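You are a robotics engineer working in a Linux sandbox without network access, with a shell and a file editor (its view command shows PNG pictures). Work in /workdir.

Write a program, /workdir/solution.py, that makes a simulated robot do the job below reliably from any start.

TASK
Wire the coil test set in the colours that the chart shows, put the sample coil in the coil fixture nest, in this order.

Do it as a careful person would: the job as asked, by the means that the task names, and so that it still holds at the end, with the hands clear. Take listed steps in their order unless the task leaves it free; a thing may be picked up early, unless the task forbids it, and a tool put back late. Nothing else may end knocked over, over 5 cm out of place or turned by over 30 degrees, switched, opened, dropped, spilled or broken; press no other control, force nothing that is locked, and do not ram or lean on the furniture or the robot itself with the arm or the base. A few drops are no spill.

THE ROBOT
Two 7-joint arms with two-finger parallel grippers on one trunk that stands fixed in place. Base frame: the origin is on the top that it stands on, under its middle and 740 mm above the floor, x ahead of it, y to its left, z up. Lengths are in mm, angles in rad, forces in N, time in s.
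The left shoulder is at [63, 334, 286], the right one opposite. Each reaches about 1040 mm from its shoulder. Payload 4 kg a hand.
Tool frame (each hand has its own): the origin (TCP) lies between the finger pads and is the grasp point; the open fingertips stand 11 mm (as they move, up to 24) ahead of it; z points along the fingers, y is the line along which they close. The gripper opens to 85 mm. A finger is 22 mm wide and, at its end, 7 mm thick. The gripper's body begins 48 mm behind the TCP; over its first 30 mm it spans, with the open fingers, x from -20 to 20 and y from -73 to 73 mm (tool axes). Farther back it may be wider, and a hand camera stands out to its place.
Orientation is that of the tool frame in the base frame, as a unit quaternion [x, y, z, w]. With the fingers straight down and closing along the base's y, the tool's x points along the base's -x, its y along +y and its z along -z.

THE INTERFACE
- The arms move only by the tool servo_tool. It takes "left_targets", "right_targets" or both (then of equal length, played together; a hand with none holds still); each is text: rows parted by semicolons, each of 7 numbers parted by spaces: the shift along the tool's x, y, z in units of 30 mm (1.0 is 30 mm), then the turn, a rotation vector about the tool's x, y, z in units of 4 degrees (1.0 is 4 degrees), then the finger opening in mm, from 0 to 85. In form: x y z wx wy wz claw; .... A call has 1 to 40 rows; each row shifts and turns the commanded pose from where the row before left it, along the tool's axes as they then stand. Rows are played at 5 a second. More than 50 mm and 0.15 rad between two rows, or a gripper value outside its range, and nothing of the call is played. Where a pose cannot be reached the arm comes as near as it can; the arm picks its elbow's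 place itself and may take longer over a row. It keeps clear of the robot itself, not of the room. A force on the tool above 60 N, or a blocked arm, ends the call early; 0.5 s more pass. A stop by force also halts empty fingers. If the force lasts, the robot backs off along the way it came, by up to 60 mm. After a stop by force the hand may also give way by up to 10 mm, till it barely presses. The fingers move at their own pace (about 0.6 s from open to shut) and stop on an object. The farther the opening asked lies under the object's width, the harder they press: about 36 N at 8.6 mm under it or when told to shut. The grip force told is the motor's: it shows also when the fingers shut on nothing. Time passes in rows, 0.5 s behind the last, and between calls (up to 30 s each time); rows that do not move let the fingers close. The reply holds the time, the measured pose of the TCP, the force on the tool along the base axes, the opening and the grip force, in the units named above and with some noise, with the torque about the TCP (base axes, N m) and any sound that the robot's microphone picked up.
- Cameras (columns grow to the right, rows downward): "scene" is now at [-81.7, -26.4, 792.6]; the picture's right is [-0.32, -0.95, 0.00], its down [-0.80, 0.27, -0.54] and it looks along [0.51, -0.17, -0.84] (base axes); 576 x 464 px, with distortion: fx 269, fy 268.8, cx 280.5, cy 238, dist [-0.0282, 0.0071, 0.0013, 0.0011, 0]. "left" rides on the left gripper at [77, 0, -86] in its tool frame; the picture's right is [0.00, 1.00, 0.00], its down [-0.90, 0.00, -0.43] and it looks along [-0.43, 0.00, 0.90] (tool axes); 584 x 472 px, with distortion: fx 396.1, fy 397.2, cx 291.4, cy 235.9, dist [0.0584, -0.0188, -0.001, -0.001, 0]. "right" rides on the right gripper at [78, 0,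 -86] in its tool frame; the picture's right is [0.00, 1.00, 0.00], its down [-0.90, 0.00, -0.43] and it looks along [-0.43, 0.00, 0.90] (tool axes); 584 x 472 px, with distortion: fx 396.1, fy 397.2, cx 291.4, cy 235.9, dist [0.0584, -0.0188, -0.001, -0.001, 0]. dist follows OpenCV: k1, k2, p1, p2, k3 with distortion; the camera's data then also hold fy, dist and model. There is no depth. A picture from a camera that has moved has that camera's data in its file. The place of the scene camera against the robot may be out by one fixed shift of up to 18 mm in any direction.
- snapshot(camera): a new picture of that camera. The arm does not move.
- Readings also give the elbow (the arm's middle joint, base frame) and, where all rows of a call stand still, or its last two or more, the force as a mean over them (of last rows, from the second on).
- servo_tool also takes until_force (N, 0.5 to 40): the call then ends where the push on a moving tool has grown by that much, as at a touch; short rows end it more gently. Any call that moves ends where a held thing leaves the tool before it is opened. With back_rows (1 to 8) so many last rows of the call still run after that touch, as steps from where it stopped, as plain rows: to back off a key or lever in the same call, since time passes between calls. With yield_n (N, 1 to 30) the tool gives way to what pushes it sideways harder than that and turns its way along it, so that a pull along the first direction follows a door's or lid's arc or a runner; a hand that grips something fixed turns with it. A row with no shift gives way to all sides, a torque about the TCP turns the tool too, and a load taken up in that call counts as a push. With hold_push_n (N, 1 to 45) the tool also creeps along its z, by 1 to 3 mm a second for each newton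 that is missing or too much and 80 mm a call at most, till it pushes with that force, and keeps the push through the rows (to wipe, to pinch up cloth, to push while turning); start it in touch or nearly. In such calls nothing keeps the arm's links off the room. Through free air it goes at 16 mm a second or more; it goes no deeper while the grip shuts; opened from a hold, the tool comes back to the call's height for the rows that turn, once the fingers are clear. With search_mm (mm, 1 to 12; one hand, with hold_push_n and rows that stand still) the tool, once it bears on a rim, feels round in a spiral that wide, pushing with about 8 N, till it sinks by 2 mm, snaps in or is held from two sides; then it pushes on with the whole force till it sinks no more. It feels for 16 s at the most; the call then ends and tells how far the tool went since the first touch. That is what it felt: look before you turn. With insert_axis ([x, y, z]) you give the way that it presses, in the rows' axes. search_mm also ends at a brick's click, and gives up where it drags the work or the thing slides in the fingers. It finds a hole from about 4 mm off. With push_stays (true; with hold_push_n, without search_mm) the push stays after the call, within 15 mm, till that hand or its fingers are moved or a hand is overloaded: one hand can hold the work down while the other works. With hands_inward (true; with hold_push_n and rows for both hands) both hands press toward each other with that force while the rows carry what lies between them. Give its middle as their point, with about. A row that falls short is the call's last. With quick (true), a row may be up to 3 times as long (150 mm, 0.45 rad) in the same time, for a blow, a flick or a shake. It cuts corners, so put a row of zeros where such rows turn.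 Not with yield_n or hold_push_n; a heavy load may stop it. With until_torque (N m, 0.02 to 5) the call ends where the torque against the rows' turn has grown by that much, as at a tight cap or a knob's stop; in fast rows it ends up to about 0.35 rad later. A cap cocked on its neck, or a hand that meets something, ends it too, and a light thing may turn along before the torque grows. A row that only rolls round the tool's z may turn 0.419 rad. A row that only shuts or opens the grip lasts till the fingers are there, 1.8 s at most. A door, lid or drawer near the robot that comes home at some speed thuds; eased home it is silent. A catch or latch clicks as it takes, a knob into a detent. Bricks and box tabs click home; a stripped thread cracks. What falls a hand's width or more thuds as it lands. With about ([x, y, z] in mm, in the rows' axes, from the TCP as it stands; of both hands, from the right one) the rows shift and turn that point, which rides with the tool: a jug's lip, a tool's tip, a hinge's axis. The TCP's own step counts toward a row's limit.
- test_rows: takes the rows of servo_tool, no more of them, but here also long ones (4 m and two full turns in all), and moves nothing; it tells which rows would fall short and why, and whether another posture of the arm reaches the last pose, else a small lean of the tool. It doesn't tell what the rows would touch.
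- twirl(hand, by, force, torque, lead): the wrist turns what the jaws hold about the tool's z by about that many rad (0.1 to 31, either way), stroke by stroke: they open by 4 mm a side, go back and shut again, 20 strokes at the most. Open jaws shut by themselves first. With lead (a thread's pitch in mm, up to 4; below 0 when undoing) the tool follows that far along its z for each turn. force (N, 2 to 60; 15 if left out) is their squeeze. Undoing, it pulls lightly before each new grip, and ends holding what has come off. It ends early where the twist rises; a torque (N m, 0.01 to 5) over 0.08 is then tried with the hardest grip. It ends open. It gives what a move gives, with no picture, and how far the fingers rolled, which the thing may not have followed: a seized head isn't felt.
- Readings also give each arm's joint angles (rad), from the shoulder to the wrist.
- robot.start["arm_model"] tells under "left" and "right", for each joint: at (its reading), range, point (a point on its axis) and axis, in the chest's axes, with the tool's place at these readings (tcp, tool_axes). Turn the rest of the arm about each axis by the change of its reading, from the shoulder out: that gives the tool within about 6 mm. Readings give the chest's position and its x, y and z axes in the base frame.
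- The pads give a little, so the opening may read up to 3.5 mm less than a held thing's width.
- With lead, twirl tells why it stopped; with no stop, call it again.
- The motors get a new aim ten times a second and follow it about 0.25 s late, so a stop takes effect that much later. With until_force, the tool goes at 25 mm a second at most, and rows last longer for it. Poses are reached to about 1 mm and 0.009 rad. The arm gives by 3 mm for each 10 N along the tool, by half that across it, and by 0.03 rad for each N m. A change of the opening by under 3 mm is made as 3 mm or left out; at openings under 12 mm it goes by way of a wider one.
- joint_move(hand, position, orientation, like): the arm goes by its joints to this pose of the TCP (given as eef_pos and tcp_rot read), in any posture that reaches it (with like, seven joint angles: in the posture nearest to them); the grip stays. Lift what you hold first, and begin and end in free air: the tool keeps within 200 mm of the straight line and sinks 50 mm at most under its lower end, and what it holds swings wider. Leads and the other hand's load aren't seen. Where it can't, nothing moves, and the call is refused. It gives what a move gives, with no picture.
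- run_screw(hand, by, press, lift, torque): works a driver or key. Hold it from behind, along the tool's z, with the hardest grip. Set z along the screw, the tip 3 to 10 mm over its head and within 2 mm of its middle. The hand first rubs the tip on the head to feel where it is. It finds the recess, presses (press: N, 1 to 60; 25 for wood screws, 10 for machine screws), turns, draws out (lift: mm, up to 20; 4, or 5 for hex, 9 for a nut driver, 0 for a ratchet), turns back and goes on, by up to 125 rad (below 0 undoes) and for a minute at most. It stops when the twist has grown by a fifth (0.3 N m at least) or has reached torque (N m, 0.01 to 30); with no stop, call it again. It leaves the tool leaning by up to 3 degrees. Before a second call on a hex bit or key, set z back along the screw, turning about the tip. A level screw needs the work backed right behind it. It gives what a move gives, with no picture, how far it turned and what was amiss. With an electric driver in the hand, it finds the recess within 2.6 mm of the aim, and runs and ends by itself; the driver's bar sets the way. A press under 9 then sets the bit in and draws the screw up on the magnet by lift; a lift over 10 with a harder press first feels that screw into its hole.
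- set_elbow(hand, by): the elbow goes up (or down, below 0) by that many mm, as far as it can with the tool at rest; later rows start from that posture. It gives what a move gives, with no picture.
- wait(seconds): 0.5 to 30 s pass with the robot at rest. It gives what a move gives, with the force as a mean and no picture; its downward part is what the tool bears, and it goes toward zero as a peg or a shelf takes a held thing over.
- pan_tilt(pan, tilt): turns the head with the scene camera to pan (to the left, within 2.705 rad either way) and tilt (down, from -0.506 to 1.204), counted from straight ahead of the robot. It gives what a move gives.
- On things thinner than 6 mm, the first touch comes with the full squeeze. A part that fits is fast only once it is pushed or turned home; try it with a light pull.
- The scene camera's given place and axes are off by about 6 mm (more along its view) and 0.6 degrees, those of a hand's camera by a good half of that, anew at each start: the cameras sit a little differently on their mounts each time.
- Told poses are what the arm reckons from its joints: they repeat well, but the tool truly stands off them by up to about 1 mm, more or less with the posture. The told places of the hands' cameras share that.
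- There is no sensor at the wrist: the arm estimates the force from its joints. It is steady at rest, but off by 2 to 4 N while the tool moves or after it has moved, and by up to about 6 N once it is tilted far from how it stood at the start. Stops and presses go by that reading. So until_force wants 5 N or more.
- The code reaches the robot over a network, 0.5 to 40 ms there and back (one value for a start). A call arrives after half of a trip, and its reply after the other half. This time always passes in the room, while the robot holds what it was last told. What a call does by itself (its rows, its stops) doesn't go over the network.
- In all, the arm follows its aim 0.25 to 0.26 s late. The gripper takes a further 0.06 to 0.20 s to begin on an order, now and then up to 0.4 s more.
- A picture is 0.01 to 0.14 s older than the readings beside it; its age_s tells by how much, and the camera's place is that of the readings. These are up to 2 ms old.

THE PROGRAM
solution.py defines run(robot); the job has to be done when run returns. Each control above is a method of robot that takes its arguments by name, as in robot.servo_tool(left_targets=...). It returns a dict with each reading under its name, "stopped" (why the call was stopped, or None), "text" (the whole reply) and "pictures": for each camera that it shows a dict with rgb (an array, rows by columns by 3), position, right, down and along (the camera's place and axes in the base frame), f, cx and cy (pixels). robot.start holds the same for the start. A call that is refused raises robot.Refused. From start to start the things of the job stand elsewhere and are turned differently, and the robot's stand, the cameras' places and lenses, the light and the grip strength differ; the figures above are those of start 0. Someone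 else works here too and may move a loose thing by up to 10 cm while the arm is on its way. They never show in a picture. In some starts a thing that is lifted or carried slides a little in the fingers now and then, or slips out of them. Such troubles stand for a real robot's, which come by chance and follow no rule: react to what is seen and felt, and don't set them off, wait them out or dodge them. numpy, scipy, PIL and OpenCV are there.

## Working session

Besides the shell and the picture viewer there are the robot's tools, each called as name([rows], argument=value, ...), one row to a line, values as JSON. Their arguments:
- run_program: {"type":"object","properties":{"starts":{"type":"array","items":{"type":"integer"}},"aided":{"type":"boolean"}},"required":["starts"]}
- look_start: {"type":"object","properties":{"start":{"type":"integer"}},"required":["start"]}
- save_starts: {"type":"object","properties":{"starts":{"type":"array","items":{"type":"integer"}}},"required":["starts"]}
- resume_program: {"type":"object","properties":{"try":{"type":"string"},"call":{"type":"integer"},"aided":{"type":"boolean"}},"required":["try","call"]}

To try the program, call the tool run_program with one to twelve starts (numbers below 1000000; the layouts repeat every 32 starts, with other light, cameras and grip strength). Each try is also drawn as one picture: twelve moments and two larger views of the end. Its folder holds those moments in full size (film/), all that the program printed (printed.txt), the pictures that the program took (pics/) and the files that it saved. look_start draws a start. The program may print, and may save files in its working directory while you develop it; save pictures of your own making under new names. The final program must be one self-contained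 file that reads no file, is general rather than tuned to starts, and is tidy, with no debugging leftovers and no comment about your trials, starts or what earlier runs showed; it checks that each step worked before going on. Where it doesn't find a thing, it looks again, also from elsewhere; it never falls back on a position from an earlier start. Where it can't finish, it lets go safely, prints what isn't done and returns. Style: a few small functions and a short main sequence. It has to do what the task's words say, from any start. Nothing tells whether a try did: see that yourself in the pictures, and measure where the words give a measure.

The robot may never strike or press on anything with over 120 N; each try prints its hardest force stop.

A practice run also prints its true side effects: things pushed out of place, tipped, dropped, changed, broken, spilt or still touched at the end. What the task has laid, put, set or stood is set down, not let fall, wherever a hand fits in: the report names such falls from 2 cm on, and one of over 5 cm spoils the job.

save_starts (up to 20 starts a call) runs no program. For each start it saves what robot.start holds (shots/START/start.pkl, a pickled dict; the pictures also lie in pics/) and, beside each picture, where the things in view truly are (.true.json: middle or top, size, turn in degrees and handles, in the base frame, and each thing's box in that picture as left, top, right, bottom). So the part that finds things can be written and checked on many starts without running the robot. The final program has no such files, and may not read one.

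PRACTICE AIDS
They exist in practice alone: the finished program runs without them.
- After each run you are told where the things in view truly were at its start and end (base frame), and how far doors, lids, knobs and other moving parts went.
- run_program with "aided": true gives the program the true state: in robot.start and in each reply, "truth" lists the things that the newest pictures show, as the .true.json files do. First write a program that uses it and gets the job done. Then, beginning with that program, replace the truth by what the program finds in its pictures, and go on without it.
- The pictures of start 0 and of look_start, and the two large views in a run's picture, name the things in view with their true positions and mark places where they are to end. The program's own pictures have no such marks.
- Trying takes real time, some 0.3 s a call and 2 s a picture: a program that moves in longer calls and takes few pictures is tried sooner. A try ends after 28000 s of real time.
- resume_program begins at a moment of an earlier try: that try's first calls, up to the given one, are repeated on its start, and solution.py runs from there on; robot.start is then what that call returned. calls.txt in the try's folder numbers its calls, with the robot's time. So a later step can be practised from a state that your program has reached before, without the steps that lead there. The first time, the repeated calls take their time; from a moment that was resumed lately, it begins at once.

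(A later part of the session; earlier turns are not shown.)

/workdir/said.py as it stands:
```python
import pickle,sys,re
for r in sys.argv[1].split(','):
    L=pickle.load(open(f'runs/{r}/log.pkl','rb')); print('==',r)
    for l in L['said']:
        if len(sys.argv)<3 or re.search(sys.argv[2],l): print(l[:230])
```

run_program(starts=[1024,1025,1026,1027,1028,1029,1030,1031,1044,1032,1033,1034])

```text
start 1024: the program ran to its end; ended at 1400 s after 463 calls; force stops 0; side effects: none; picture: runs/039_start1024/film.png
truly, at the start (base frame, mm): red lead middle [581.0, -318.0, 2.0]; red plug middle [314.0, -314.0, 7.0], turned 89.0 degrees; red plug middle [848.0, -322.0, 7.0], turned -91.0 degrees; black lead middle [455.0, -301.0, 2.0]; black plug middle [188.0, -305.0, 7.0], turned 91.0 degrees; black plug middle [722.0, -296.0, 7.0], turned -89.0 degrees; yellow lead middle [565.0, -213.0, 3.0]; yellow plug middle [298.0, -209.0, 7.0], turned 90.0 degrees; yellow plug middle [830.0, -236.0, 7.0], turned -98.0 degrees; green lead middle [345.0, -173.0, 3.0]; green plug middle [89.0, -120.0, 7.0], turned 93.0 degrees; green plug middle [603.0, -225.0, 7.0], turned -91.0 degrees; blue lead middle [490.0, -179.0, 2.0]; blue plug middle [224.0, -156.0, 7.0], turned 86.0 degrees; blue plug middle [756.0, -201.0, 7.0], turned -95.0 degrees; sample coil middle [898.0, -132.0, 21.0], turned 22.0 degrees
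truly, at the end (base frame, mm): red lead middle [247.0, -253.0, 14.0]; red plug middle [315.0, -113.0, 31.0], turned -173.0 degrees; red plug middle [205.0, -114.0, 30.0], turned 0.0 degrees; black lead middle [305.0, -233.0, 11.0]; black plug middle [155.0, -113.0, 30.0], turned 0.0 degrees; black plug middle [461.0, -113.0, 30.0], turned 0.0 degrees; yellow lead middle [439.0, -252.0, 10.0]; yellow plug middle [365.0, -113.0, 30.0], turned 0.0 degrees; yellow plug middle [507.0, -113.0, 30.0], turned 0.0 degrees; green lead middle [616.0, -252.0, 13.0]; green plug middle [553.0, -113.0, 30.0], turned 0.0 degrees; green plug middle [695.0, -113.0, 30.0], turned 0.0 degrees; blue lead middle [664.0, -252.0, 12.0]; blue plug middle [599.0, -113.0, 30.0], turned 0.0 degrees; blue plug middle [745.0, -113.0, 30.0], turned 0.0 degrees; sample coil middle [529.0, -45.0, 83.0], turned -1.0 degrees
The test set is wired and the coil is in its nest.

start 1025: the program ran to its end; ended at 1398 s after 450 calls; force stops 0; side effects: none; picture: runs/039_start1025/film.png
truly, at the start (base frame, mm): red lead middle [666.0, 255.0, 2.0]; red plug middle [926.0, 194.0, 7.0], turned -102.0 degrees; red plug middle [409.0, 324.0, 7.0], turned 77.0 degrees; black lead middle [526.0, 326.0, 2.0]; black plug middle [792.0, 302.0, 7.0], turned -95.0 degrees; black plug middle [260.0, 349.0, 7.0], turned 85.0 degrees; yellow lead middle [606.0, 253.0, 3.0]; yellow plug middle [868.0, 277.0, 7.0], turned -98.0 degrees; yellow plug middle [343.0, 244.0, 7.0], turned 82.0 degrees; green lead middle [474.0, 180.0, 2.0]; green plug middle [738.0, 145.0, 7.0], turned -93.0 degrees; green plug middle [209.0, 211.0, 7.0], turned 83.0 degrees; blue lead middle [547.0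, 162.0, 3.0]; blue plug middle [806.0, 194.0, 7.0], turned -101.0 degrees; blue plug middle [287.0, 133.0, 7.0], turned 84.0 degrees; sample coil middle [175.0, 266.0, 21.0], turned -158.0 degrees
truly, at the end (base frame, mm): red lead middle [746.0, 253.0, 12.0]; red plug middle [685.0, 113.0, 30.0], turned 180.0 degrees; black lead middle [694.0, 234.0, 12.0]; black plug middle [845.0, 113.0, 30.0], turned -180.0 degrees; black plug middle [539.0, 113.0, 30.0], turned 180.0 degrees; yellow lead middle [552.0, 252.0, 11.0]; yellow plug middle [635.0, 113.0, 30.0], turned 180.0 degrees; yellow plug middle [493.0, 113.0, 30.0], turned -180.0 degrees; green lead middle [379.0, 251.0, 12.0]; green plug middle [447.0, 113.0, 30.0], turned 180.0 degrees; green plug middle [305.0, 113.0, 30.0], turned 180.0 degrees; blue lead middle [328.0, 253.0, 13.0]; blue plug middle [255.0, 114.0, 30.0], turned 180.0 degrees; blue plug middle [401.0, 113.0, 30.0], turned 180.0 degrees; sample coil middle [471.0, 43.0, 83.0], turned -89.0 degrees; coil fixture nest top [470.0, 45.0, 62.0], turned 180.0 degrees
The test set is wired and the coil is in its nest.

start 1026: the program ran to its end; ended at 1537 s after 578 calls; force stops 0; side effects: none; picture: runs/039_start1026/film.png
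truly, at the start (base frame, mm): red lead middle [495.0, -336.0, 2.0]; red plug middle [229.0, -353.0, 7.0], turned 94.0 degrees; red plug middle [762.0, -320.0, 7.0], turned -87.0 degrees; black lead middle [548.0, -186.0, 3.0]; black plug middle [282.0, -199.0, 7.0], turned 91.0 degrees; black plug middle [814.0, -167.0, 7.0], turned -87.0 degrees; yellow lead middle [545.0, -257.0, 2.0]; yellow plug middle [278.0, -268.0, 7.0], turned 92.0 degrees; yellow plug middle [812.0, -247.0, 7.0], turned -88.0 degrees; green lead middle [514.0, -128.0, 2.0]; green plug middle [248.0, -122.0, 7.0], turned 89.0 degrees; green plug middle [781.0, -134.0, 7.0], turned -91.0 degrees; blue lead middle [428.0, -187.0, 4.0]; blue plug middle [161.0, -192.0, 7.0], turned 91.0 degrees; blue plug middle [692.0, -206.0, 7.0], turned -103.0 degrees; sample coil middle [1000.0, -73.0, 21.0], turned 154.0 degrees
truly, at the end (base frame, mm): red lead middle [249.0, -253.0, 15.0]; red plug middle [315.0, -113.0, 30.0], turned -179.0 degrees; red plug middle [205.0, -113.0, 30.0], turned 0.0 degrees; black lead middle [308.0, -233.0, 11.0]; black plug middle [461.0, -113.0, 30.0], turned 0.0 degrees; black plug middle [155.0, -113.0, 30.0], turned 0.0 degrees; yellow lead middle [450.0, -251.0, 11.0]; yellow plug middle [507.0, -113.0, 30.0], turned 0.0 degrees; yellow plug middle [365.0, -113.0, 30.0], turned 0.0 degrees; green lead middle [625.0, -250.0, 10.0]; green plug middle [695.0, -113.0, 30.0], turned 0.0 degrees; green plug middle [553.0, -113.0, 30.0], turned 0.0 degrees; blue lead middle [665.0, -252.0, 12.0]; blue plug middle [599.0, -113.0, 30.0], turned 0.0 degrees; blue plug middle [745.0, -113.0, 30.0], turned 0.0 degrees; sample coil middle [530.0, -46.0, 83.0], turned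 -178.0 degrees
The test set is wired and the coil is in its nest.

start 1027: the program ran to its end; ended at 1481 s after 472 calls; force stops 0; side effects: none; picture: runs/039_start1027/film.png
truly, at the start (base frame, mm): red lead middle [482.0, -332.0, 2.0]; red plug middle [215.0, -342.0, 7.0], turned 92.0 degrees; red plug middle [749.0, -322.0, 7.0], turned -88.0 degrees; black lead middle [469.0, -291.0, 2.0]; black plug middle [202.0, -301.0, 7.0], turned 92.0 degrees; black plug middle [735.0, -282.0, 7.0], turned -88.0 degrees; yellow lead middle [434.0, -250.0, 2.0]; yellow plug middle [167.0, -250.0, 7.0], turned 90.0 degrees; yellow plug middle [701.0, -250.0, 7.0], turned -90.0 degrees; green lead middle [584.0, -171.0, 2.0]; green plug middle [322.0, -222.0, 7.0], turned 101.0 degrees; green plug middle [846.0, -119.0, 7.0], turned -79.0 degrees; blue lead middle [424.0, -164.0, 3.0]; blue plug middle [157.0, -163.0, 7.0], turned 90.0 degrees; blue plug middle [691.0, -173.0, 7.0], turned -96.0 degrees; sample coil middle [930.0, -184.0, 21.0], turned 61.0 degrees
truly, at the end (base frame, mm): red lead middle [251.0, -254.0, 13.0]; red plug middle [205.0, -113.0, 30.0], turned 0.0 degrees; red plug middle [315.0, -113.0, 31.0], turned -172.0 degrees; black lead middle [301.0, -234.0, 12.0]; black plug middle [155.0, -113.0, 30.0], turned 0.0 degrees; black plug middle [461.0, -113.0, 30.0], turned 1.0 degrees; yellow lead middle [454.0, -250.0, 9.0]; yellow plug middle [365.0, -113.0, 30.0], turned 0.0 degrees; yellow plug middle [507.0, -113.0, 30.0], turned 0.0 degrees; green lead middle [622.0, -253.0, 13.0]; green plug middle [695.0, -113.0, 30.0], turned 0.0 degrees; green plug middle [553.0, -113.0, 30.0], turned -29.0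 degrees; blue lead middle [670.0, -252.0, 13.0]; blue plug middle [599.0, -113.0, 30.0], turned -47.0 degrees; sample coil middle [529.0, -47.0, 83.0], turned 91.0 degrees; coil fixture nest top [530.0, -45.0, 62.0], turned 0.0 degrees
The test set is wired and the coil is in its nest.

start 1028: the program ran to its end; ended at 1523 s after 486 calls; force stops 0; side effects: none; picture: runs/039_start1028/film.png
truly, at the start (base frame, mm): red lead middle [645.0, 296.0, 2.0]; red plug middle [912.0, 285.0, 7.0], turned -93.0 degrees; red plug middle [379.0, 308.0, 7.0], turned 87.0 degrees; black lead middle [415.0, 161.0, 3.0]; black plug middle [678.0, 124.0, 7.0], turned -95.0 degrees; black plug middle [152.0, 166.0, 7.0], turned 97.0 degrees; yellow lead middle [603.0, 147.0, 3.0]; yellow plug middle [869.0, 158.0, 7.0], turned -88.0 degrees; yellow plug middle [337.0, 127.0, 7.0], turned 94.0 degrees; green lead middle [541.0, 243.0, 2.0]; green plug middle [808.0, 257.0, 7.0], turned -87.0 degrees; green plug middle [275.0, 230.0, 7.0], turned 93.0 degrees; blue lead middle [433.0, 150.0, 2.0]; blue plug middle [699.0, 168.0, 7.0], turned -86.0 degrees; blue plug middle [168.0, 128.0, 7.0], turned 94.0 degrees; sample coil middle [98.0, -4.0, 21.0], turned -117.0 degrees
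truly, at the end (base frame, mm): red lead middle [748.0, 253.0, 12.0]; red plug middle [685.0, 113.0, 30.0], turned -180.0 degrees; black lead middle [692.0, 233.0, 11.0]; black plug middle [539.0, 113.0, 30.0], turned 180.0 degrees; black plug middle [845.0, 113.0, 30.0], turned -180.0 degrees; yellow lead middle [545.0, 251.0, 11.0]; yellow plug middle [635.0, 113.0, 30.0], turned 180.0 degrees; yellow plug middle [493.0, 113.0, 30.0], turned -180.0 degrees; green lead middle [376.0, 252.0, 12.0]; green plug middle [305.0, 113.0, 30.0], turned -180.0 degrees; green plug middle [447.0, 113.0, 30.0], turned 180.0 degrees; blue lead middle [307.0, 245.0, 12.0]; blue plug middle [255.0, 113.0, 30.0], turned 180.0 degrees; blue plug middle [401.0, 113.0, 30.0], turned -180.0 degrees; sample coil middle [469.0, 46.0, 83.0], turned -90.0 degrees; coil fixture nest top [470.0, 45.0, 62.0], turned -180.0 degrees
The test set is wired and the coil is in its nest.

start 1029: the program ran to its end; ended at 1180 s after 385 calls; force stops 0; side effects: none; picture: runs/039_start1029/film.png
truly, at the start (base frame, mm): red lead middle [511.0, -350.0, 2.0]; red plug middle [244.0, -345.0, 7.0], turned 89.0 degrees; red plug middle [778.0, -354.0, 7.0], turned -91.0 degrees; black lead middle [571.0, -303.0, 2.0]; black plug middle [304.0, -294.0, 7.0], turned 88.0 degrees; black plug middle [837.0, -311.0, 7.0], turned -92.0 degrees; yellow lead middle [562.0, -230.0, 2.0]; yellow plug middle [295.0, -231.0, 7.0], turned 90.0 degrees; yellow plug middle [829.0, -228.0, 7.0], turned -89.0 degrees; green lead middle [436.0, -219.0, 2.0]; green plug middle [169.0, -219.0, 7.0], turned 90.0 degrees; green plug middle [703.0, -219.0, 7.0], turned -90.0 degrees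; blue lead middle [439.0, -183.0, 2.0]; blue plug middle [172.0, -184.0, 7.0], turned 90.0 degrees; blue plug middle [706.0, -182.0, 7.0], turned -90.0 degrees; sample coil middle [844.0, -181.0, 21.0], turned -171.0 degrees
truly, at the end (base frame, mm): red lead middle [278.0, -244.0, 10.0]; red plug middle [315.0, -113.0, 30.0], turned 0.0 degrees; red plug middle [205.0, -113.0, 30.0], turned 0.0 degrees; black lead middle [296.0, -234.0, 14.0]; black plug middle [461.0, -113.0, 30.0], turned 0.0 degrees; black plug middle [155.0, -113.0, 30.0], turned 0.0 degrees; yellow lead middle [435.0, -253.0, 11.0]; yellow plug middle [507.0, -113.0, 30.0], turned 0.0 degrees; yellow plug middle [365.0, -113.0, 30.0], turned 0.0 degrees; green lead middle [614.0, -252.0, 12.0]; green plug middle [553.0, -113.0, 30.0], turned 0.0 degrees; green plug middle [695.0, -113.0, 30.0], turned 0.0 degrees; blue lead middle [663.0, -252.0, 11.0]; blue plug middle [599.0, -113.0, 30.0], turned 0.0 degrees; blue plug middle [745.0, -113.0, 30.0], turned 0.0 degrees; sample coil middle [530.0, -45.0, 83.0], turned 180.0 degrees
The test set is wired and the coil is in its nest.

start 1030: the program ran to its end; ended at 1684 s after 538 calls; force stops 0; side effects: none; picture: runs/039_start1030/film.png
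truly, at the start (base frame, mm): red lead middle [420.0, -351.0, 2.0]; red plug middle [153.0, -354.0, 7.0], turned 91.0 degrees; red plug middle [687.0, -348.0, 7.0], turned -89.0 degrees; black lead middle [556.0, -288.0, 2.0]; black plug middle [289.0, -278.0, 7.0], turned 88.0 degrees; black plug middle [823.0, -298.0, 7.0], turned -92.0 degrees; yellow lead middle [569.0, -246.0, 2.0]; yellow plug middle [302.0, -238.0, 7.0], turned 88.0 degrees; yellow plug middle [836.0, -254.0, 7.0], turned -92.0 degrees; green lead middle [550.0, -154.0, 2.0]; green plug middle [283.0, -158.0, 7.0], turned 91.0 degrees; green plug middle [817.0, -150.0, 7.0], turned -89.0 degrees; blue lead middle [559.0, -191.0, 2.0]; blue plug middle [292.0, -201.0, 7.0], turned 92.0 degrees; blue plug middle [825.0, -182.0, 7.0], turned -88.0 degrees; sample coil middle [951.0, -128.0, 21.0], turned -66.0 degrees
truly, at the end (base frame, mm): red lead middle [249.0, -253.0, 12.0]; red plug middle [205.0, -113.0, 30.0], turned 0.0 degrees; red plug middle [315.0, -113.0, 29.0], turned 0.0 degrees; black lead middle [303.0, -233.0, 12.0]; black plug middle [461.0, -113.0, 30.0], turned 0.0 degrees; black plug middle [155.0, -113.0, 30.0], turned 0.0 degrees; yellow lead middle [437.0, -251.0, 10.0]; yellow plug middle [507.0, -113.0, 30.0], turned 0.0 degrees; yellow plug middle [365.0, -113.0, 30.0], turned 0.0 degrees; green lead middle [605.0, -249.0, 11.0]; green plug middle [695.0, -113.0, 30.0], turned 0.0 degrees; green plug middle [553.0, -113.0, 30.0], turned 0.0 degrees; blue lead middle [664.0, -251.0, 11.0]; blue plug middle [599.0, -113.0, 30.0], turned 0.0 degrees; blue plug middle [745.0, -113.0, 30.0], turned 0.0 degrees; sample coil middle [530.0, -45.0, 83.0], turned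 -89.0 degrees
The test set is wired and the coil is in its nest.

start 1031: the program ran to its end; ended at 1143 s after 376 calls; force stops 0; side effects: none; picture: runs/039_start1031/film.png
truly, at the start (base frame, mm): red lead middle [485.0, -331.0, 2.0]; red plug middle [218.0, -347.0, 7.0], turned 93.0 degrees; red plug middle [752.0, -315.0, 7.0], turned -87.0 degrees; black lead middle [470.0, -285.0, 2.0]; black plug middle [203.0, -285.0, 7.0], turned 90.0 degrees; black plug middle [737.0, -285.0, 7.0], turned -90.0 degrees; yellow lead middle [470.0, -250.0, 2.0]; yellow plug middle [203.0, -250.0, 7.0], turned 90.0 degrees; yellow plug middle [737.0, -250.0, 7.0], turned -90.0 degrees; green lead middle [372.0, -206.0, 2.0]; green plug middle [107.0, -177.0, 7.0], turned 84.0 degrees; green plug middle [638.0, -235.0, 7.0], turned -96.0 degrees; blue lead middle [583.0, -176.0, 2.0]; blue plug middle [316.0, -172.0, 7.0], turned 89.0 degrees; blue plug middle [850.0, -180.0, 7.0], turned -91.0 degrees; sample coil middle [864.0, -137.0, 21.0], turned 82.0 degrees
truly, at the end (base frame, mm): red lead middle [247.0, -253.0, 12.0]; red plug middle [205.0, -113.0, 30.0], turned 0.0 degrees; red plug middle [315.0, -113.0, 30.0], turned -155.0 degrees; black lead middle [315.0, -232.0, 11.0]; black plug middle [155.0, -113.0, 30.0], turned 0.0 degrees; black plug middle [461.0, -113.0, 30.0], turned 0.0 degrees; yellow lead middle [439.0, -252.0, 13.0]; yellow plug middle [507.0, -113.0, 30.0], turned 0.0 degrees; yellow plug middle [365.0, -113.0, 30.0], turned 0.0 degrees; green lead middle [622.0, -253.0, 14.0]; green plug middle [553.0, -113.0, 30.0], turned -18.0 degrees; green plug middle [695.0, -113.0, 30.0], turned 0.0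 degrees; blue lead middle [667.0, -252.0, 12.0]; blue plug middle [599.0, -113.0, 30.0], turned 0.0 degrees; sample coil middle [530.0, -46.0, 83.0], turned 91.0 degrees; coil fixture nest top [530.0, -45.0, 62.0], turned 0.0 degrees
The test set is wired and the coil is in its nest.

start 1044: the program ran to its end; ended at 1351 s after 445 calls; force stops 0; side effects: none; picture: runs/039_start1044/film.png
truly, at the start (base frame, mm): red lead middle [576.0, -238.0, 3.0]; red plug middle [321.0, -161.0, 7.0], turned 77.0 degrees; red plug middle [834.0, -297.0, 7.0], turned -91.0 degrees; black lead middle [380.0, -237.0, 2.0]; black plug middle [116.0, -253.0, 7.0], turned 92.0 degrees; black plug middle [642.0, -208.0, 7.0], turned -95.0 degrees; yellow lead middle [493.0, -307.0, 2.0]; yellow plug middle [226.0, -308.0, 7.0], turned 90.0 degrees; yellow plug middle [760.0, -306.0, 7.0], turned -90.0 degrees; green lead middle [494.0, -269.0, 3.0]; green plug middle [227.0, -260.0, 7.0], turned 89.0 degrees; green plug middle [760.0, -262.0, 7.0], turned -88.0 degrees; blue lead middle [512.0, -198.0, 2.0]; blue plug middle [246.0, -212.0, 7.0], turned 91.0 degrees; blue plug middle [779.0, -184.0, 7.0], turned -87.0 degrees; sample coil middle [855.0, -91.0, 21.0], turned 33.0 degrees
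truly, at the end (base frame, mm): red lead middle [289.0, -291.0, 13.0]; red plug middle [315.0, -163.0, 30.0], turned 0.0 degrees; red plug middle [205.0, -163.0, 30.0], turned 0.0 degrees; black lead middle [306.0, -286.0, 17.0]; black plug middle [461.0, -163.0, 30.0], turned -158.0 degrees; black plug middle [155.0, -163.0, 30.0], turned 0.0 degrees; yellow lead middle [437.0, -302.0, 11.0]; yellow plug middle [507.0, -163.0, 30.0], turned 0.0 degrees; yellow plug middle [365.0, -165.0, 30.0], turned 0.0 degrees; green lead middle [610.0, -301.0, 11.0]; green plug middle [553.0, -163.0, 30.0], turned 0.0 degrees; green plug middle [695.0, -163.0, 30.0], turned 0.0 degrees; blue lead middle [671.0, -302.0, 12.0]; blue plug middle [599.0, -163.0, 30.0], turned 0.0 degrees; sample coil middle [530.0, -95.0, 83.0], turned -1.0 degrees; coil fixture nest top [530.0, -95.0, 62.0], turned 0.0 degrees
The test set is wired and the coil is in its nest.

start 1032: the program ran to its end; ended at 1277 s after 421 calls; force stops 0; side effects: none; picture: runs/039_start1032/film.png
truly, at the start (base frame, mm): red lead middle [545.0, -306.0, 2.0]; red plug middle [278.0, -323.0, 7.0], turned 94.0 degrees; red plug middle [811.0, -290.0, 7.0], turned -86.0 degrees; black lead middle [370.0, -223.0, 2.0]; black plug middle [112.0, -162.0, 7.0], turned 82.0 degrees; black plug middle [630.0, -274.0, 7.0], turned -92.0 degrees; yellow lead middle [382.0, -201.0, 3.0]; yellow plug middle [119.0, -247.0, 7.0], turned 99.0 degrees; yellow plug middle [645.0, -156.0, 7.0], turned -80.0 degrees; green lead middle [471.0, -237.0, 3.0]; green plug middle [209.0, -276.0, 7.0], turned 92.0 degrees; green plug middle [732.0, -231.0, 7.0], turned -105.0 degrees; blue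 lead middle [484.0, -139.0, 2.0]; blue plug middle [217.0, -134.0, 7.0], turned 89.0 degrees; blue plug middle [751.0, -144.0, 7.0], turned -91.0 degrees; sample coil middle [830.0, -227.0, 21.0], turned 36.0 degrees
truly, at the end (base frame, mm): red lead middle [249.0, -253.0, 13.0]; red plug middle [315.0, -113.0, 30.0], turned 0.0 degrees; red plug middle [205.0, -115.0, 30.0], turned 0.0 degrees; black lead middle [302.0, -234.0, 13.0]; black plug middle [461.0, -113.0, 30.0], turned 19.0 degrees; black plug middle [155.0, -113.0, 30.0], turned 0.0 degrees; yellow lead middle [432.0, -252.0, 10.0]; yellow plug middle [507.0, -113.0, 30.0], turned 0.0 degrees; yellow plug middle [365.0, -113.0, 30.0], turned 0.0 degrees; green lead middle [614.0, -251.0, 10.0]; green plug middle [553.0, -113.0, 30.0], turned 0.0 degrees; blue lead middle [592.0, -140.0, 44.0]; blue plug middle [599.0, -113.0, 30.0], turned 60.0 degrees; blue plug middle [745.0, -113.0, 30.0], turned 180.0 degrees; sample coil middle [529.0, -46.0, 83.0], turned -2.0 degrees; coil fixture nest top [530.0, -45.0, 62.0], turned 0.0 degrees
The test set is wired and the coil is in its nest.

start 1033: the program ran to its end; ended at 1524 s after 516 calls; force stops 0; side effects: none; picture: runs/039_start1033/film.png
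truly, at the start (base frame, mm): red lead middle [580.0, -203.0, 3.0]; red plug middle [315.0, -187.0, 7.0], turned 81.0 degrees; red plug middle [847.0, -202.0, 7.0], turned -90.0 degrees; black lead middle [373.0, -195.0, 2.0]; black plug middle [111.0, -246.0, 7.0], turned 101.0 degrees; black plug middle [637.0, -154.0, 7.0], turned -84.0 degrees; yellow lead middle [485.0, -305.0, 2.0]; yellow plug middle [220.0, -271.0, 7.0], turned 81.0 degrees; yellow plug middle [750.0, -339.0, 7.0], turned -97.0 degrees; green lead middle [494.0, -233.0, 2.0]; green plug middle [227.0, -237.0, 7.0], turned 90.0 degrees; green plug middle [761.0, -236.0, 7.0], turned -91.0 degrees; blue lead middle [452.0, -141.0, 2.0]; blue plug middle [185.0, -136.0, 7.0], turned 89.0 degrees; blue plug middle [719.0, -145.0, 7.0], turned -91.0 degrees; sample coil middle [893.0, -47.0, 21.0], turned -48.0 degrees
truly, at the end (base frame, mm): red lead middle [274.0, -249.0, 11.0]; red plug middle [315.0, -113.0, 30.0], turned 178.0 degrees; red plug middle [205.0, -113.0, 30.0], turned 0.0 degrees; black lead middle [293.0, -229.0, 17.0]; black plug middle [461.0, -113.0, 30.0], turned 0.0 degrees; black plug middle [155.0, -113.0, 30.0], turned 178.0 degrees; yellow lead middle [442.0, -252.0, 11.0]; yellow plug middle [507.0, -113.0, 30.0], turned 0.0 degrees; yellow plug middle [365.0, -113.0, 30.0], turned 0.0 degrees; green lead middle [614.0, -252.0, 13.0]; green plug middle [553.0, -113.0, 30.0], turned 0.0 degrees; blue lead middle [686.0, -250.0, 12.0]; blue plug middle [745.0, -113.0, 30.0], turned 0.0 degrees; sample coil middle [530.0, -45.0, 83.0], turned -1.0 degrees; coil fixture nest top [530.0, -45.0, 62.0], turned 0.0 degrees; wiring chart middle [459.0, 214.0, 203.0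], turned -1.0 degrees
The test set is wired and the coil is in its nest.

start 1034: the program ran to its end; ended at 1313 s after 425 calls; force stops 0; side effects: none; picture: runs/039_start1034/film.png
truly, at the start (base frame, mm): red lead middle [371.0, -289.0, 3.0]; red plug middle [106.0, -265.0, 7.0], turned 85.0 degrees; red plug middle [634.0, -333.0, 7.0], turned -105.0 degrees; black lead middle [481.0, -307.0, 2.0]; black plug middle [214.0, -307.0, 7.0], turned 90.0 degrees; black plug middle [748.0, -307.0, 7.0], turned -90.0 degrees; yellow lead middle [555.0, -272.0, 2.0]; yellow plug middle [288.0, -266.0, 7.0], turned 89.0 degrees; yellow plug middle [822.0, -278.0, 7.0], turned -91.0 degrees; green lead middle [391.0, -158.0, 2.0]; green plug middle [125.0, -170.0, 7.0], turned 93.0 degrees; green plug middle [658.0, -147.0, 7.0], turned -87.0 degrees; blue lead middle [516.0, -174.0, 2.0]; blue plug middle [250.0, -200.0, 7.0], turned 95.0 degrees; blue plug middle [782.0, -149.0, 7.0], turned -85.0 degrees; sample coil middle [852.0, -224.0, 21.0], turned -165.0 degrees
truly, at the end (base frame, mm): red lead middle [302.0, -202.0, 21.0]; red plug middle [315.0, -113.0, 30.0], turned 177.0 degrees; red plug middle [205.0, -113.0, 30.0], turned 180.0 degrees; black lead middle [306.0, -233.0, 11.0]; black plug middle [155.0, -113.0, 30.0], turned 0.0 degrees; black plug middle [461.0, -113.0, 30.0], turned 0.0 degrees; yellow lead middle [441.0, -252.0, 10.0]; yellow plug middle [507.0, -113.0, 30.0], turned 0.0 degrees; yellow plug middle [365.0, -113.0, 30.0], turned 0.0 degrees; green lead middle [618.0, -253.0, 12.0]; green plug middle [553.0, -113.0, 30.0], turned 0.0 degrees; green plug middle [695.0, -113.0, 30.0],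 turned 0.0 degrees; blue lead middle [668.0, -252.0, 12.0]; blue plug middle [599.0, -113.0, 30.0], turned -21.0 degrees; sample coil middle [530.0, -46.0, 83.0], turned 179.0 degrees; coil fixture nest top [530.0, -45.0, 62.0], turned 0.0 degrees
The test set is wired and the coil is in its nest.
```

```bash
cd /workdir && cmp solution.py final_039.py && echo same; cat row.py; ls runs/039_start1032 | head; ls runs/039_start1032/pics | tail -12
```

```text
same
import sys,glob,json,importlib.util
sys.path.insert(0,'.')
from final_030 import *
def load(run):
    out=[]
    for f in sorted(glob.glob(run+'/pics/*.png'),key=lambda f:int(f.split('/')[-1].split('_')[0])):
        if 'scene' in f or '/000_' in f: continue
        j=json.load(open(f[:-4]+'.json')); out.append((f,j))
    return out
def view(f,j):
    pic=dict(j); pic['rgb']=cv2.imread(f); return View(pic,camera_of(pic))
if __name__=='__main__':
  ims=[]
  for run in sorted(glob.glob('runs/%s_start*'%sys.argv[1])):
    P=load(run); side=np.sign(np.median([j['position'][1] for f,j in P]))
    idx=[k for k in range(len(P)-5) if all(215<P[k+i][1]['position'][2]<300 for i in range(6)) and np.ptp([P[k+i][1]['position'][0] for i in range(6)])>500 and np.ptp([P[k+i][1]['position'][1] for i in range(6)])<70]
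    k=idx[-1]; vs=[view(*P[k+i]) for i in range(6)]
    y0=np.median([v.camera.at[1] for v in vs])
    g=Grid((100,y0-side*75,30),(0.5,0,0),(0,side*0.5,0),1600,150); pts=g.points()
    near=np.argmin([np.abs(pts[...,0]-v.camera.at[0]) for v in vs],0)
    im=np.zeros(g.shape+(3,),np.float32)
    for i,v in enumerate(vs): im[near==i]=(v.sample(v.rgb,pts)*130/np.median(v.rgb))[near==i]
    im=np.uint8(np.clip(im,0,255)); cv2.putText(im,'%s pic %d of %d'%(run[14:],k,len(P)),(3,145),0,.5,(255,255,255)); ims.append(im)
  cv2.imwrite('v/a.png',np.vstack(ims))
calls.txt
film
film.png
pics
printed.txt
solution.py
445_right.json
445_right.png
447_right.json
447_right.png
453_right.json
453_right.png
456_right.json
456_right.png
464_right.json
464_right.png
466_right.json
466_right.png
```

```bash
cd /workdir && grep -n "def standing_out" -A45 solution.py; grep -n "def measure_gap" -A40 solution.py
```

```text
1081:def standing_out(hand, test_set):
1082-    """The sockets whose plugs don't look fully seated from close by."""
1083-    stops = np.linspace(test_set.sockets[0, 0] - 20, test_set.sockets[-1, 0] + 20, 6)
1084-    views = [hand.look_from(vec(x, -60, 230), vec(x, -25, 30), range(0, 360, 90)) for x in stops]
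1085-    views = [view.without(view.box(*test_set.cases)) for view in views if view]
1086-    return {socket for socket in range(SOCKET_COUNT) if measure_gap(views, test_set, socket) > 2.5}
1087-
1088-
1089-def look_closely(hand, point, across, distance=200.0):
1090-    """Pictures of a point from above, from either side of it."""
1091-    views = [hand.look_from(point + distance * (UP + side * across), point) for side in (0.27, -0.27)]
1092-    return [view for view in views if view]
1093-
1094-
1095-class Relief:
1096-    """The heights of what is on the bench, without a plug that is to be taken or the loose parts of one lead."""
1097-
1098-    def __init__(self, test_set, sight, target=None, without=None):
1099-        self.heights = np.zeros(BENCH.shape, np.float32)
1100-        for plug in sight.plugs:
1101-            if plug is not target and (plug.colour != without or plug not in sight.loose):
1102-                self.add(plug_hull(plug, 1.0), plug.at[2] + PLUG_HALF_WIDTH)
1103-                self.add(plug.pose(lattice((-28, 33), (-3, 3), (0,))), plug.at[2] + 3)
1104-        low, high = test_set.cases
1105-        self.add(lattice((low[0] - 2, high[0] + 2), (low[1] - 2, high[1]), (0,)), CASE_TOP + 2)
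1106-        if sight.coil is not None:
1107-            self.add(sight.coil + circle(COIL_RADIUS + 12, 0), COIL_HEIGHT + 5)
1108-        for post, radius in test_set.posts:
1109-            self.add(post + circle(radius + 8, 0), 400.0)
1110-        self.solids = self.heights.copy()  # all but the cables, which give way
1111-        self.add_cables({colour: mask for colour, mask in sight.cables.items() if colour != without}, sight, target)
1112-
1113-    @staticmethod
1114-    def patch(points):
1115-        mask = np.zeros(BENCH.shape, np.uint8)
1116-        return cv2.fillConvexPoly(mask, cv2.convexHull(np.int32(BENCH.cells(points)[::-1]).T.copy()), 1) > 0
1117-
1118-    def add(self, points, height):
1119-        mask = self.patch(points)
1120-        self.heights[mask] = np.maximum(self.heights[mask], height)
1121-
1122-    def add_cables(self, cables, sight, target):
1123-        for colour, mask in cables.items():
1124-            shadows = np.zeros(BENCH.shape, bool)
1125-            for plug in sight.loose:
1126-                if plug.colour == colour:
983:def measure_gap(views, test_set, socket):
984-    """How far a socket's plug stands out from its seat; infinite if no plug is seen there."""
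985-    def fit(view, plug):
986-        return max(edge_contrast(view, replace(plug, at=plug.at + (aside, 0, 0)), 0.3) for aside in range(-2, 3))
987-    gaps, views = np.arange(-2.0, 15.0), views_of_socket(views, test_set, socket)
988-    scores = [np.mean([fit(view, test_set.seat(socket, gap)) for view in views] or 0) for gap in gaps]
989-    return gaps[np.argmax(scores)] if max(scores) > 0.22 else np.inf
990-
991-
992-def cable_tops(plugged, colour, points):
993-    """How high a lead would reach over some points of the bench: it sinks slowly from its sockets."""
994-    ends = [plug.at for plug in plugged.values() if plug.colour == colour]
995-    slopes = [end[2] + 8 - norm((points - end)[..., :2]) / 5 for end in ends]
996-    return np.max([np.full(points.shape[:-1], 2 * CABLE_RADIUS), *slopes], axis=0)
997-
998-
999-def cable_masks(views, plugged):
1000-    """Where the leads of each colour lie, without the wide green of the floor."""
1001-    cables, points = {}, BENCH.points()
1002-    for colour in COLOURS:
1003-        points[..., 2] = np.maximum(cable_tops(plugged, colour, points) - 5, BENCH.corner[2])
1004-        inks = [np.zeros(BENCH.shape)] + [view.sample(view.inks[colour], points) for view in views]
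1005-        cables[colour] = np.any([(ink > 0.6) & (cv2.blur(ink, (35, 35)) < 0.45) for ink in inks], axis=0)
1006-    return cables
1007-
1008-
1009-def make_out(views, test_set, used):
1010-    """What some pictures from above show, given the sockets that a plug was brought to."""
1011-    views = [view.without(view.box(*test_set.cases)) for view in views]
1012-    likeness, coil = max((spot_coil(view, STANDING) for view in views), key=lambda pair: pair[0], default=(0, None))
1013-    if likeness < 0.55:
1014-        coil = next((at for at in (spot_winding(view, STANDING) for view in views) if at is not None), None)
1015-    if coil is not None:
1016-        views = [view.without(view.outline(coil_hull(coil, 8))) for view in views]
1017-    plugged, loose = spot_plugged(views, test_set, used), []
1018-    views = [view.without(np.any([view.hidden] + [view.outline(plug_hull(plug, 2)) for plug in plugged.values()], 0))
1019-             for view in views]
1020-    for plug in sorted((plug for view in views for plug in spot_plugs(view, LYING)), key=lambda plug: -plug.score):
1021-        same = [other for other in loose + list(plugged.values()) if other.colour == plug.colour]
1022-        apart = all(norm(plug.at - post) > radius for post, radius in test_set.posts)
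1023-        if apart and len(same) < 2 and all(norm(plug.at - other.at) > 20 for other in same):
```

```bash
cd /workdir && python3 row.py 039; grep -n "truly" -h runs/*/printed.txt 2>/dev/null | head -2; cat runs/039_start1032/printed.txt | head; grep -c . runs/039_start1032/calls.txt; grep -n -i "snap\|pop" runs/039_start1032/calls.txt | head -40
```

```text
The test set is wired and the coil is in its nest.
421
4:4 15.8 s snapshot
6:6 17.6 s snapshot
8:8 20.1 s snapshot
10:10 23.5 s snapshot
13:13 28.6 s snapshot
17:17 35.1 s snapshot
21:21 41.8 s snapshot
23:23 44.4 s snapshot
27:27 51.9 s snapshot
30:30 57.1 s snapshot
32:32 60.9 s snapshot
35:35 65.2 s snapshot
37:37 67.7 s snapshot
39:39 73.8 s snapshot
42:42 82.6 s snapshot
44:44 84.4 s snapshot
64:64 187.7 s snapshot
66:66 190.3 s snapshot
68:68 196.3 s snapshot
71:71 203.9 s snapshot
73:73 205.9 s snapshot
94:94 260.1 s snapshot
96:96 262.7 s snapshot
98:98 269.1 s snapshot
101:101 279.4 s snapshot
103:103 281.0 s snapshot
123:123 385.0 s snapshot
125:125 387.6 s snapshot
127:127 393.6 s snapshot
130:130 403.9 s snapshot
132:132 405.5 s snapshot
152:152 458.7 s snapshot
154:154 461.3 s snapshot
156:156 467.0 s snapshot
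158:158 474.6 s snapshot
160:160 476.4 s snapshot
181:181 571.2 s snapshot
183:183 575.5 s snapshot
185:185 582.4 s snapshot
187:187 587.6 s snapshot
```

View /workdir/v/a.png

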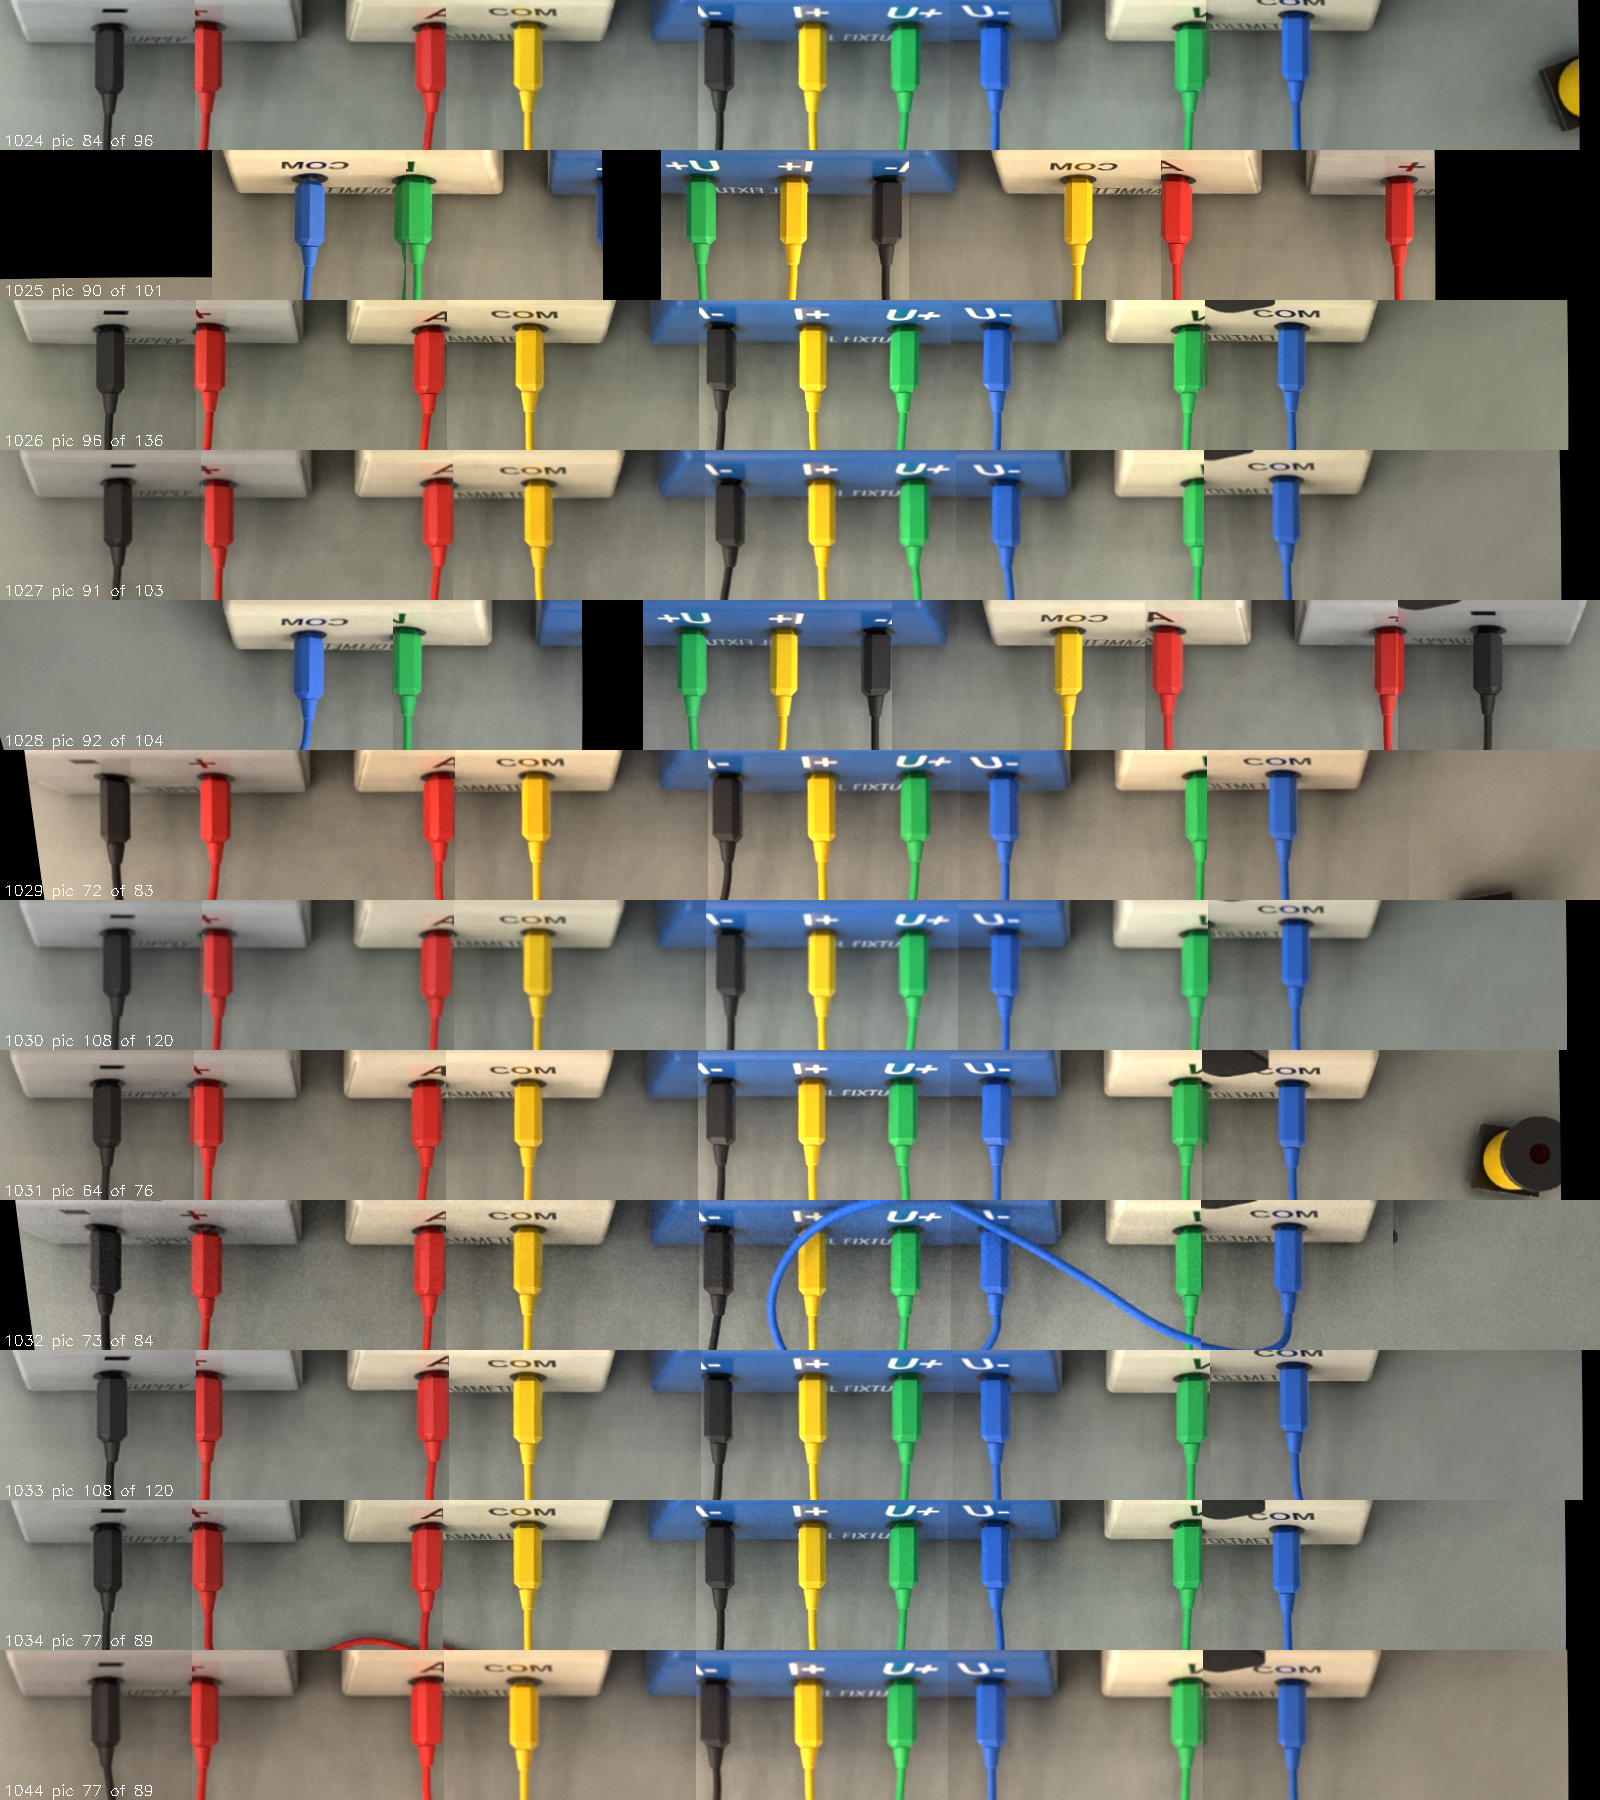

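```bash
cd /workdir && head -70 runs/039_start1032/calls.txt | tail -32 | cut -c1-260; cat rp.py | head -60; cat sd.sh; cat dev/log.py
```

```text
39 73.8 s snapshot
40 81.3 s joint_move
41 82.6 s servo_tool
42 82.6 s snapshot
43 84.4 s servo_tool
44 84.4 s snapshot
45 89.6 s servo_tool
46 91.0 s servo_tool
47 92.1 s servo_tool
48 94.0 s servo_tool
49 95.2 s servo_tool
50 137.3 s servo_tool
51 166.8 s servo_tool
52 171.2 s servo_tool
53 172.5 s servo_tool
54 173.7 s servo_tool
55 174.8 s servo_tool
56 175.9 s servo_tool
57 177.0 s servo_tool
58 178.1 s servo_tool
59 179.1 s servo_tool
60 181.2 s servo_tool
61 182.5 s servo_tool
62 183.6 s servo_tool
63 187.7 s joint_move
64 187.7 s snapshot
65 190.2 s servo_tool
66 190.3 s snapshot
67 196.2 s joint_move
68 196.3 s snapshot
69 202.6 s joint_move
70 203.9 s servo_tool
import sys,pickle,glob,json
sys.path.insert(0,'.')
from solution import *
from row import load
np.set_printoptions(suppress=True,precision=1,linewidth=170)
class Fake:
    """replays the pictures of a run without a log"""
    def __init__(s,run):
        s.P=load(run); s.k=0; s.mount=small_move(np.zeros(6)); s.tints=[]; s.width=85.0
        j=json.load(open(run+'/pics/000_scene.json')); j['rgb']=cv2.imread(run+'/pics/000_scene.png')[...,::-1].copy()
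        s.frame=spot_layout(j); s.side='right' if 'right' in s.P[0][0] else 'left'
        s.seat=Pose(vec(78,0,-86),np.column_stack([(0,1,0),(-.902,0,-.431),(-.431,0,.902)]))
    def travel(s,pose): return True
    def shift_frame(s,c): s.frame=s.frame@c
    def at(s,k):
        f,j=s.P[k]; pic=dict(j); pic['rgb']=cv2.imread(f)[...,::-1].copy()
        told=s.frame.inverse()@camera_of(pic); s.pose=told@s.seat.inverse(); cam=told@s.mount
        fingers=Hand.finger_mask(s,View(pic,cam)); s.tints.append(np.median(pic['rgb'][~fingers],axis=0))
        return View(dict(pic,rgb=np.float32(100*(pic['rgb']/np.median(s.tints,axis=0)))),cam,fingers)
    def look(s): s.k+=1; return s.at(s.k-1)
import solution
solution.socket_viewpoints=lambda hand: range(13)
def setup(run):
    h=Fake(run); sockets=find_sockets(h)
    ts=TestSet(sockets,['black','red','red','yellow','black','yellow','green','blue','green','blue'],None,[])
    return h,ts
def rows(h):
    P=h.P
    return [k for k in range(len(P)-5) if all(215<P[k+i][1]['position'][2]<300 for i in range(6)) and np.ptp([P[k+i][1]['position'][0] for i in range(6)])>590 and np.ptp([P[k+i][1]['position'][1] for i in range(6)])<25]
if __name__=='__main__':
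  for run in sorted(glob.glob('runs/030_start*')):
    h,ts=setup(run); ks=rows(h)
    print(run[14:],h.k,h.frame.at,np.degrees(heading_of(h.frame.axes[:,0])).round(2),ts.sockets[0],h.mount.at,np.degrees(turn_between(np.eye(3),h.mount.axes)), h.frame(ts.sockets[[0,9]]).ravel())
    for k in ks[:2]:
        vs=[h.at(k+i) for i in range(6)]; vs=[v.without(v.box(*ts.cases)) for v in vs]
        print('    ',k,[float(measure_gap(vs,ts,s)) for s in range(10)])
#!/bin/bash
# sd.sh RUN REGEX [width]
python3 said.py $1 "$2" | sed 's/stopped in row [0-9]* (\(right\|left\) hand)://; s/it sank and bears again, or is held fr[o]*/sank/; s/the force on the tool changed by as mu[ch]*/FORCE/; s/array//g; s/\([0-9]\)\.[0-9]\?\([] ,]\)/\1\2/g; s/  */ /g; s/\[t[0-9]* /[/; s/ 6\]/]/; s/ r0 / /; s/ | coil.*//; s/survey loose/S/; s/(\[/[/g; s/\])/]/g' | cut -c1-${3:-150}


# ---- dev: log of all views
import pickle, traceback
np.set_printoptions(suppress=True, precision=1, linewidth=170)
LOG = dict(views=[], tag='', extra={})
_look = Hand.look
def _logged_look(self):
    view = _look(self)
    LOG['views'].append(dict(at=view.camera.at, axes=view.camera.axes, hidden=np.packbits(view.hidden), tag=LOG['tag'], tint=np.median(self.tints, axis=0), side=self.side,
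        frame=(self.frame.at, self.frame.axes), pose=(self.pose.at, self.pose.axes), width=self.width, clock=self.reading['clock'],
        truth=LOG.get('truth'), picture={k: v for k, v in view.picture.items() if k != 'rgb'}))
    return view
Hand.look = _logged_look
class Spy:
    def __init__(self, robot):
        self._robot = robot; LOG['calls'] = []; LOG['start'] = {k: v for k, v in robot.start.items()}
    def __getattr__(self, name):
        item = getattr(self._robot, name)
        if name in ('start', 'Refused'): return item
        def call(**kw):
            try:
                reply = item(**kw)
            except self._robot.Refused as e:
                LOG['calls'].append((name, kw, str(e))); raise
            if name == 'snapshot': LOG['truth'] = reply.get('truth')
            slim = dict(reply); slim['pictures'] = {c: {k: v for k, v in p.items() if k != 'rgb'} for c, p in (reply.get('pictures') or {}).items()}
            LOG['calls'].append((name, kw, slim))
            return reply
        return call
def logged(main):
    def run(robot):
        try:
            main(Spy(robot))
        except Exception:
            print(traceback.format_exc()[-900:])
        pickle.dump(LOG, open('log.pkl', 'wb'))
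    return run
```

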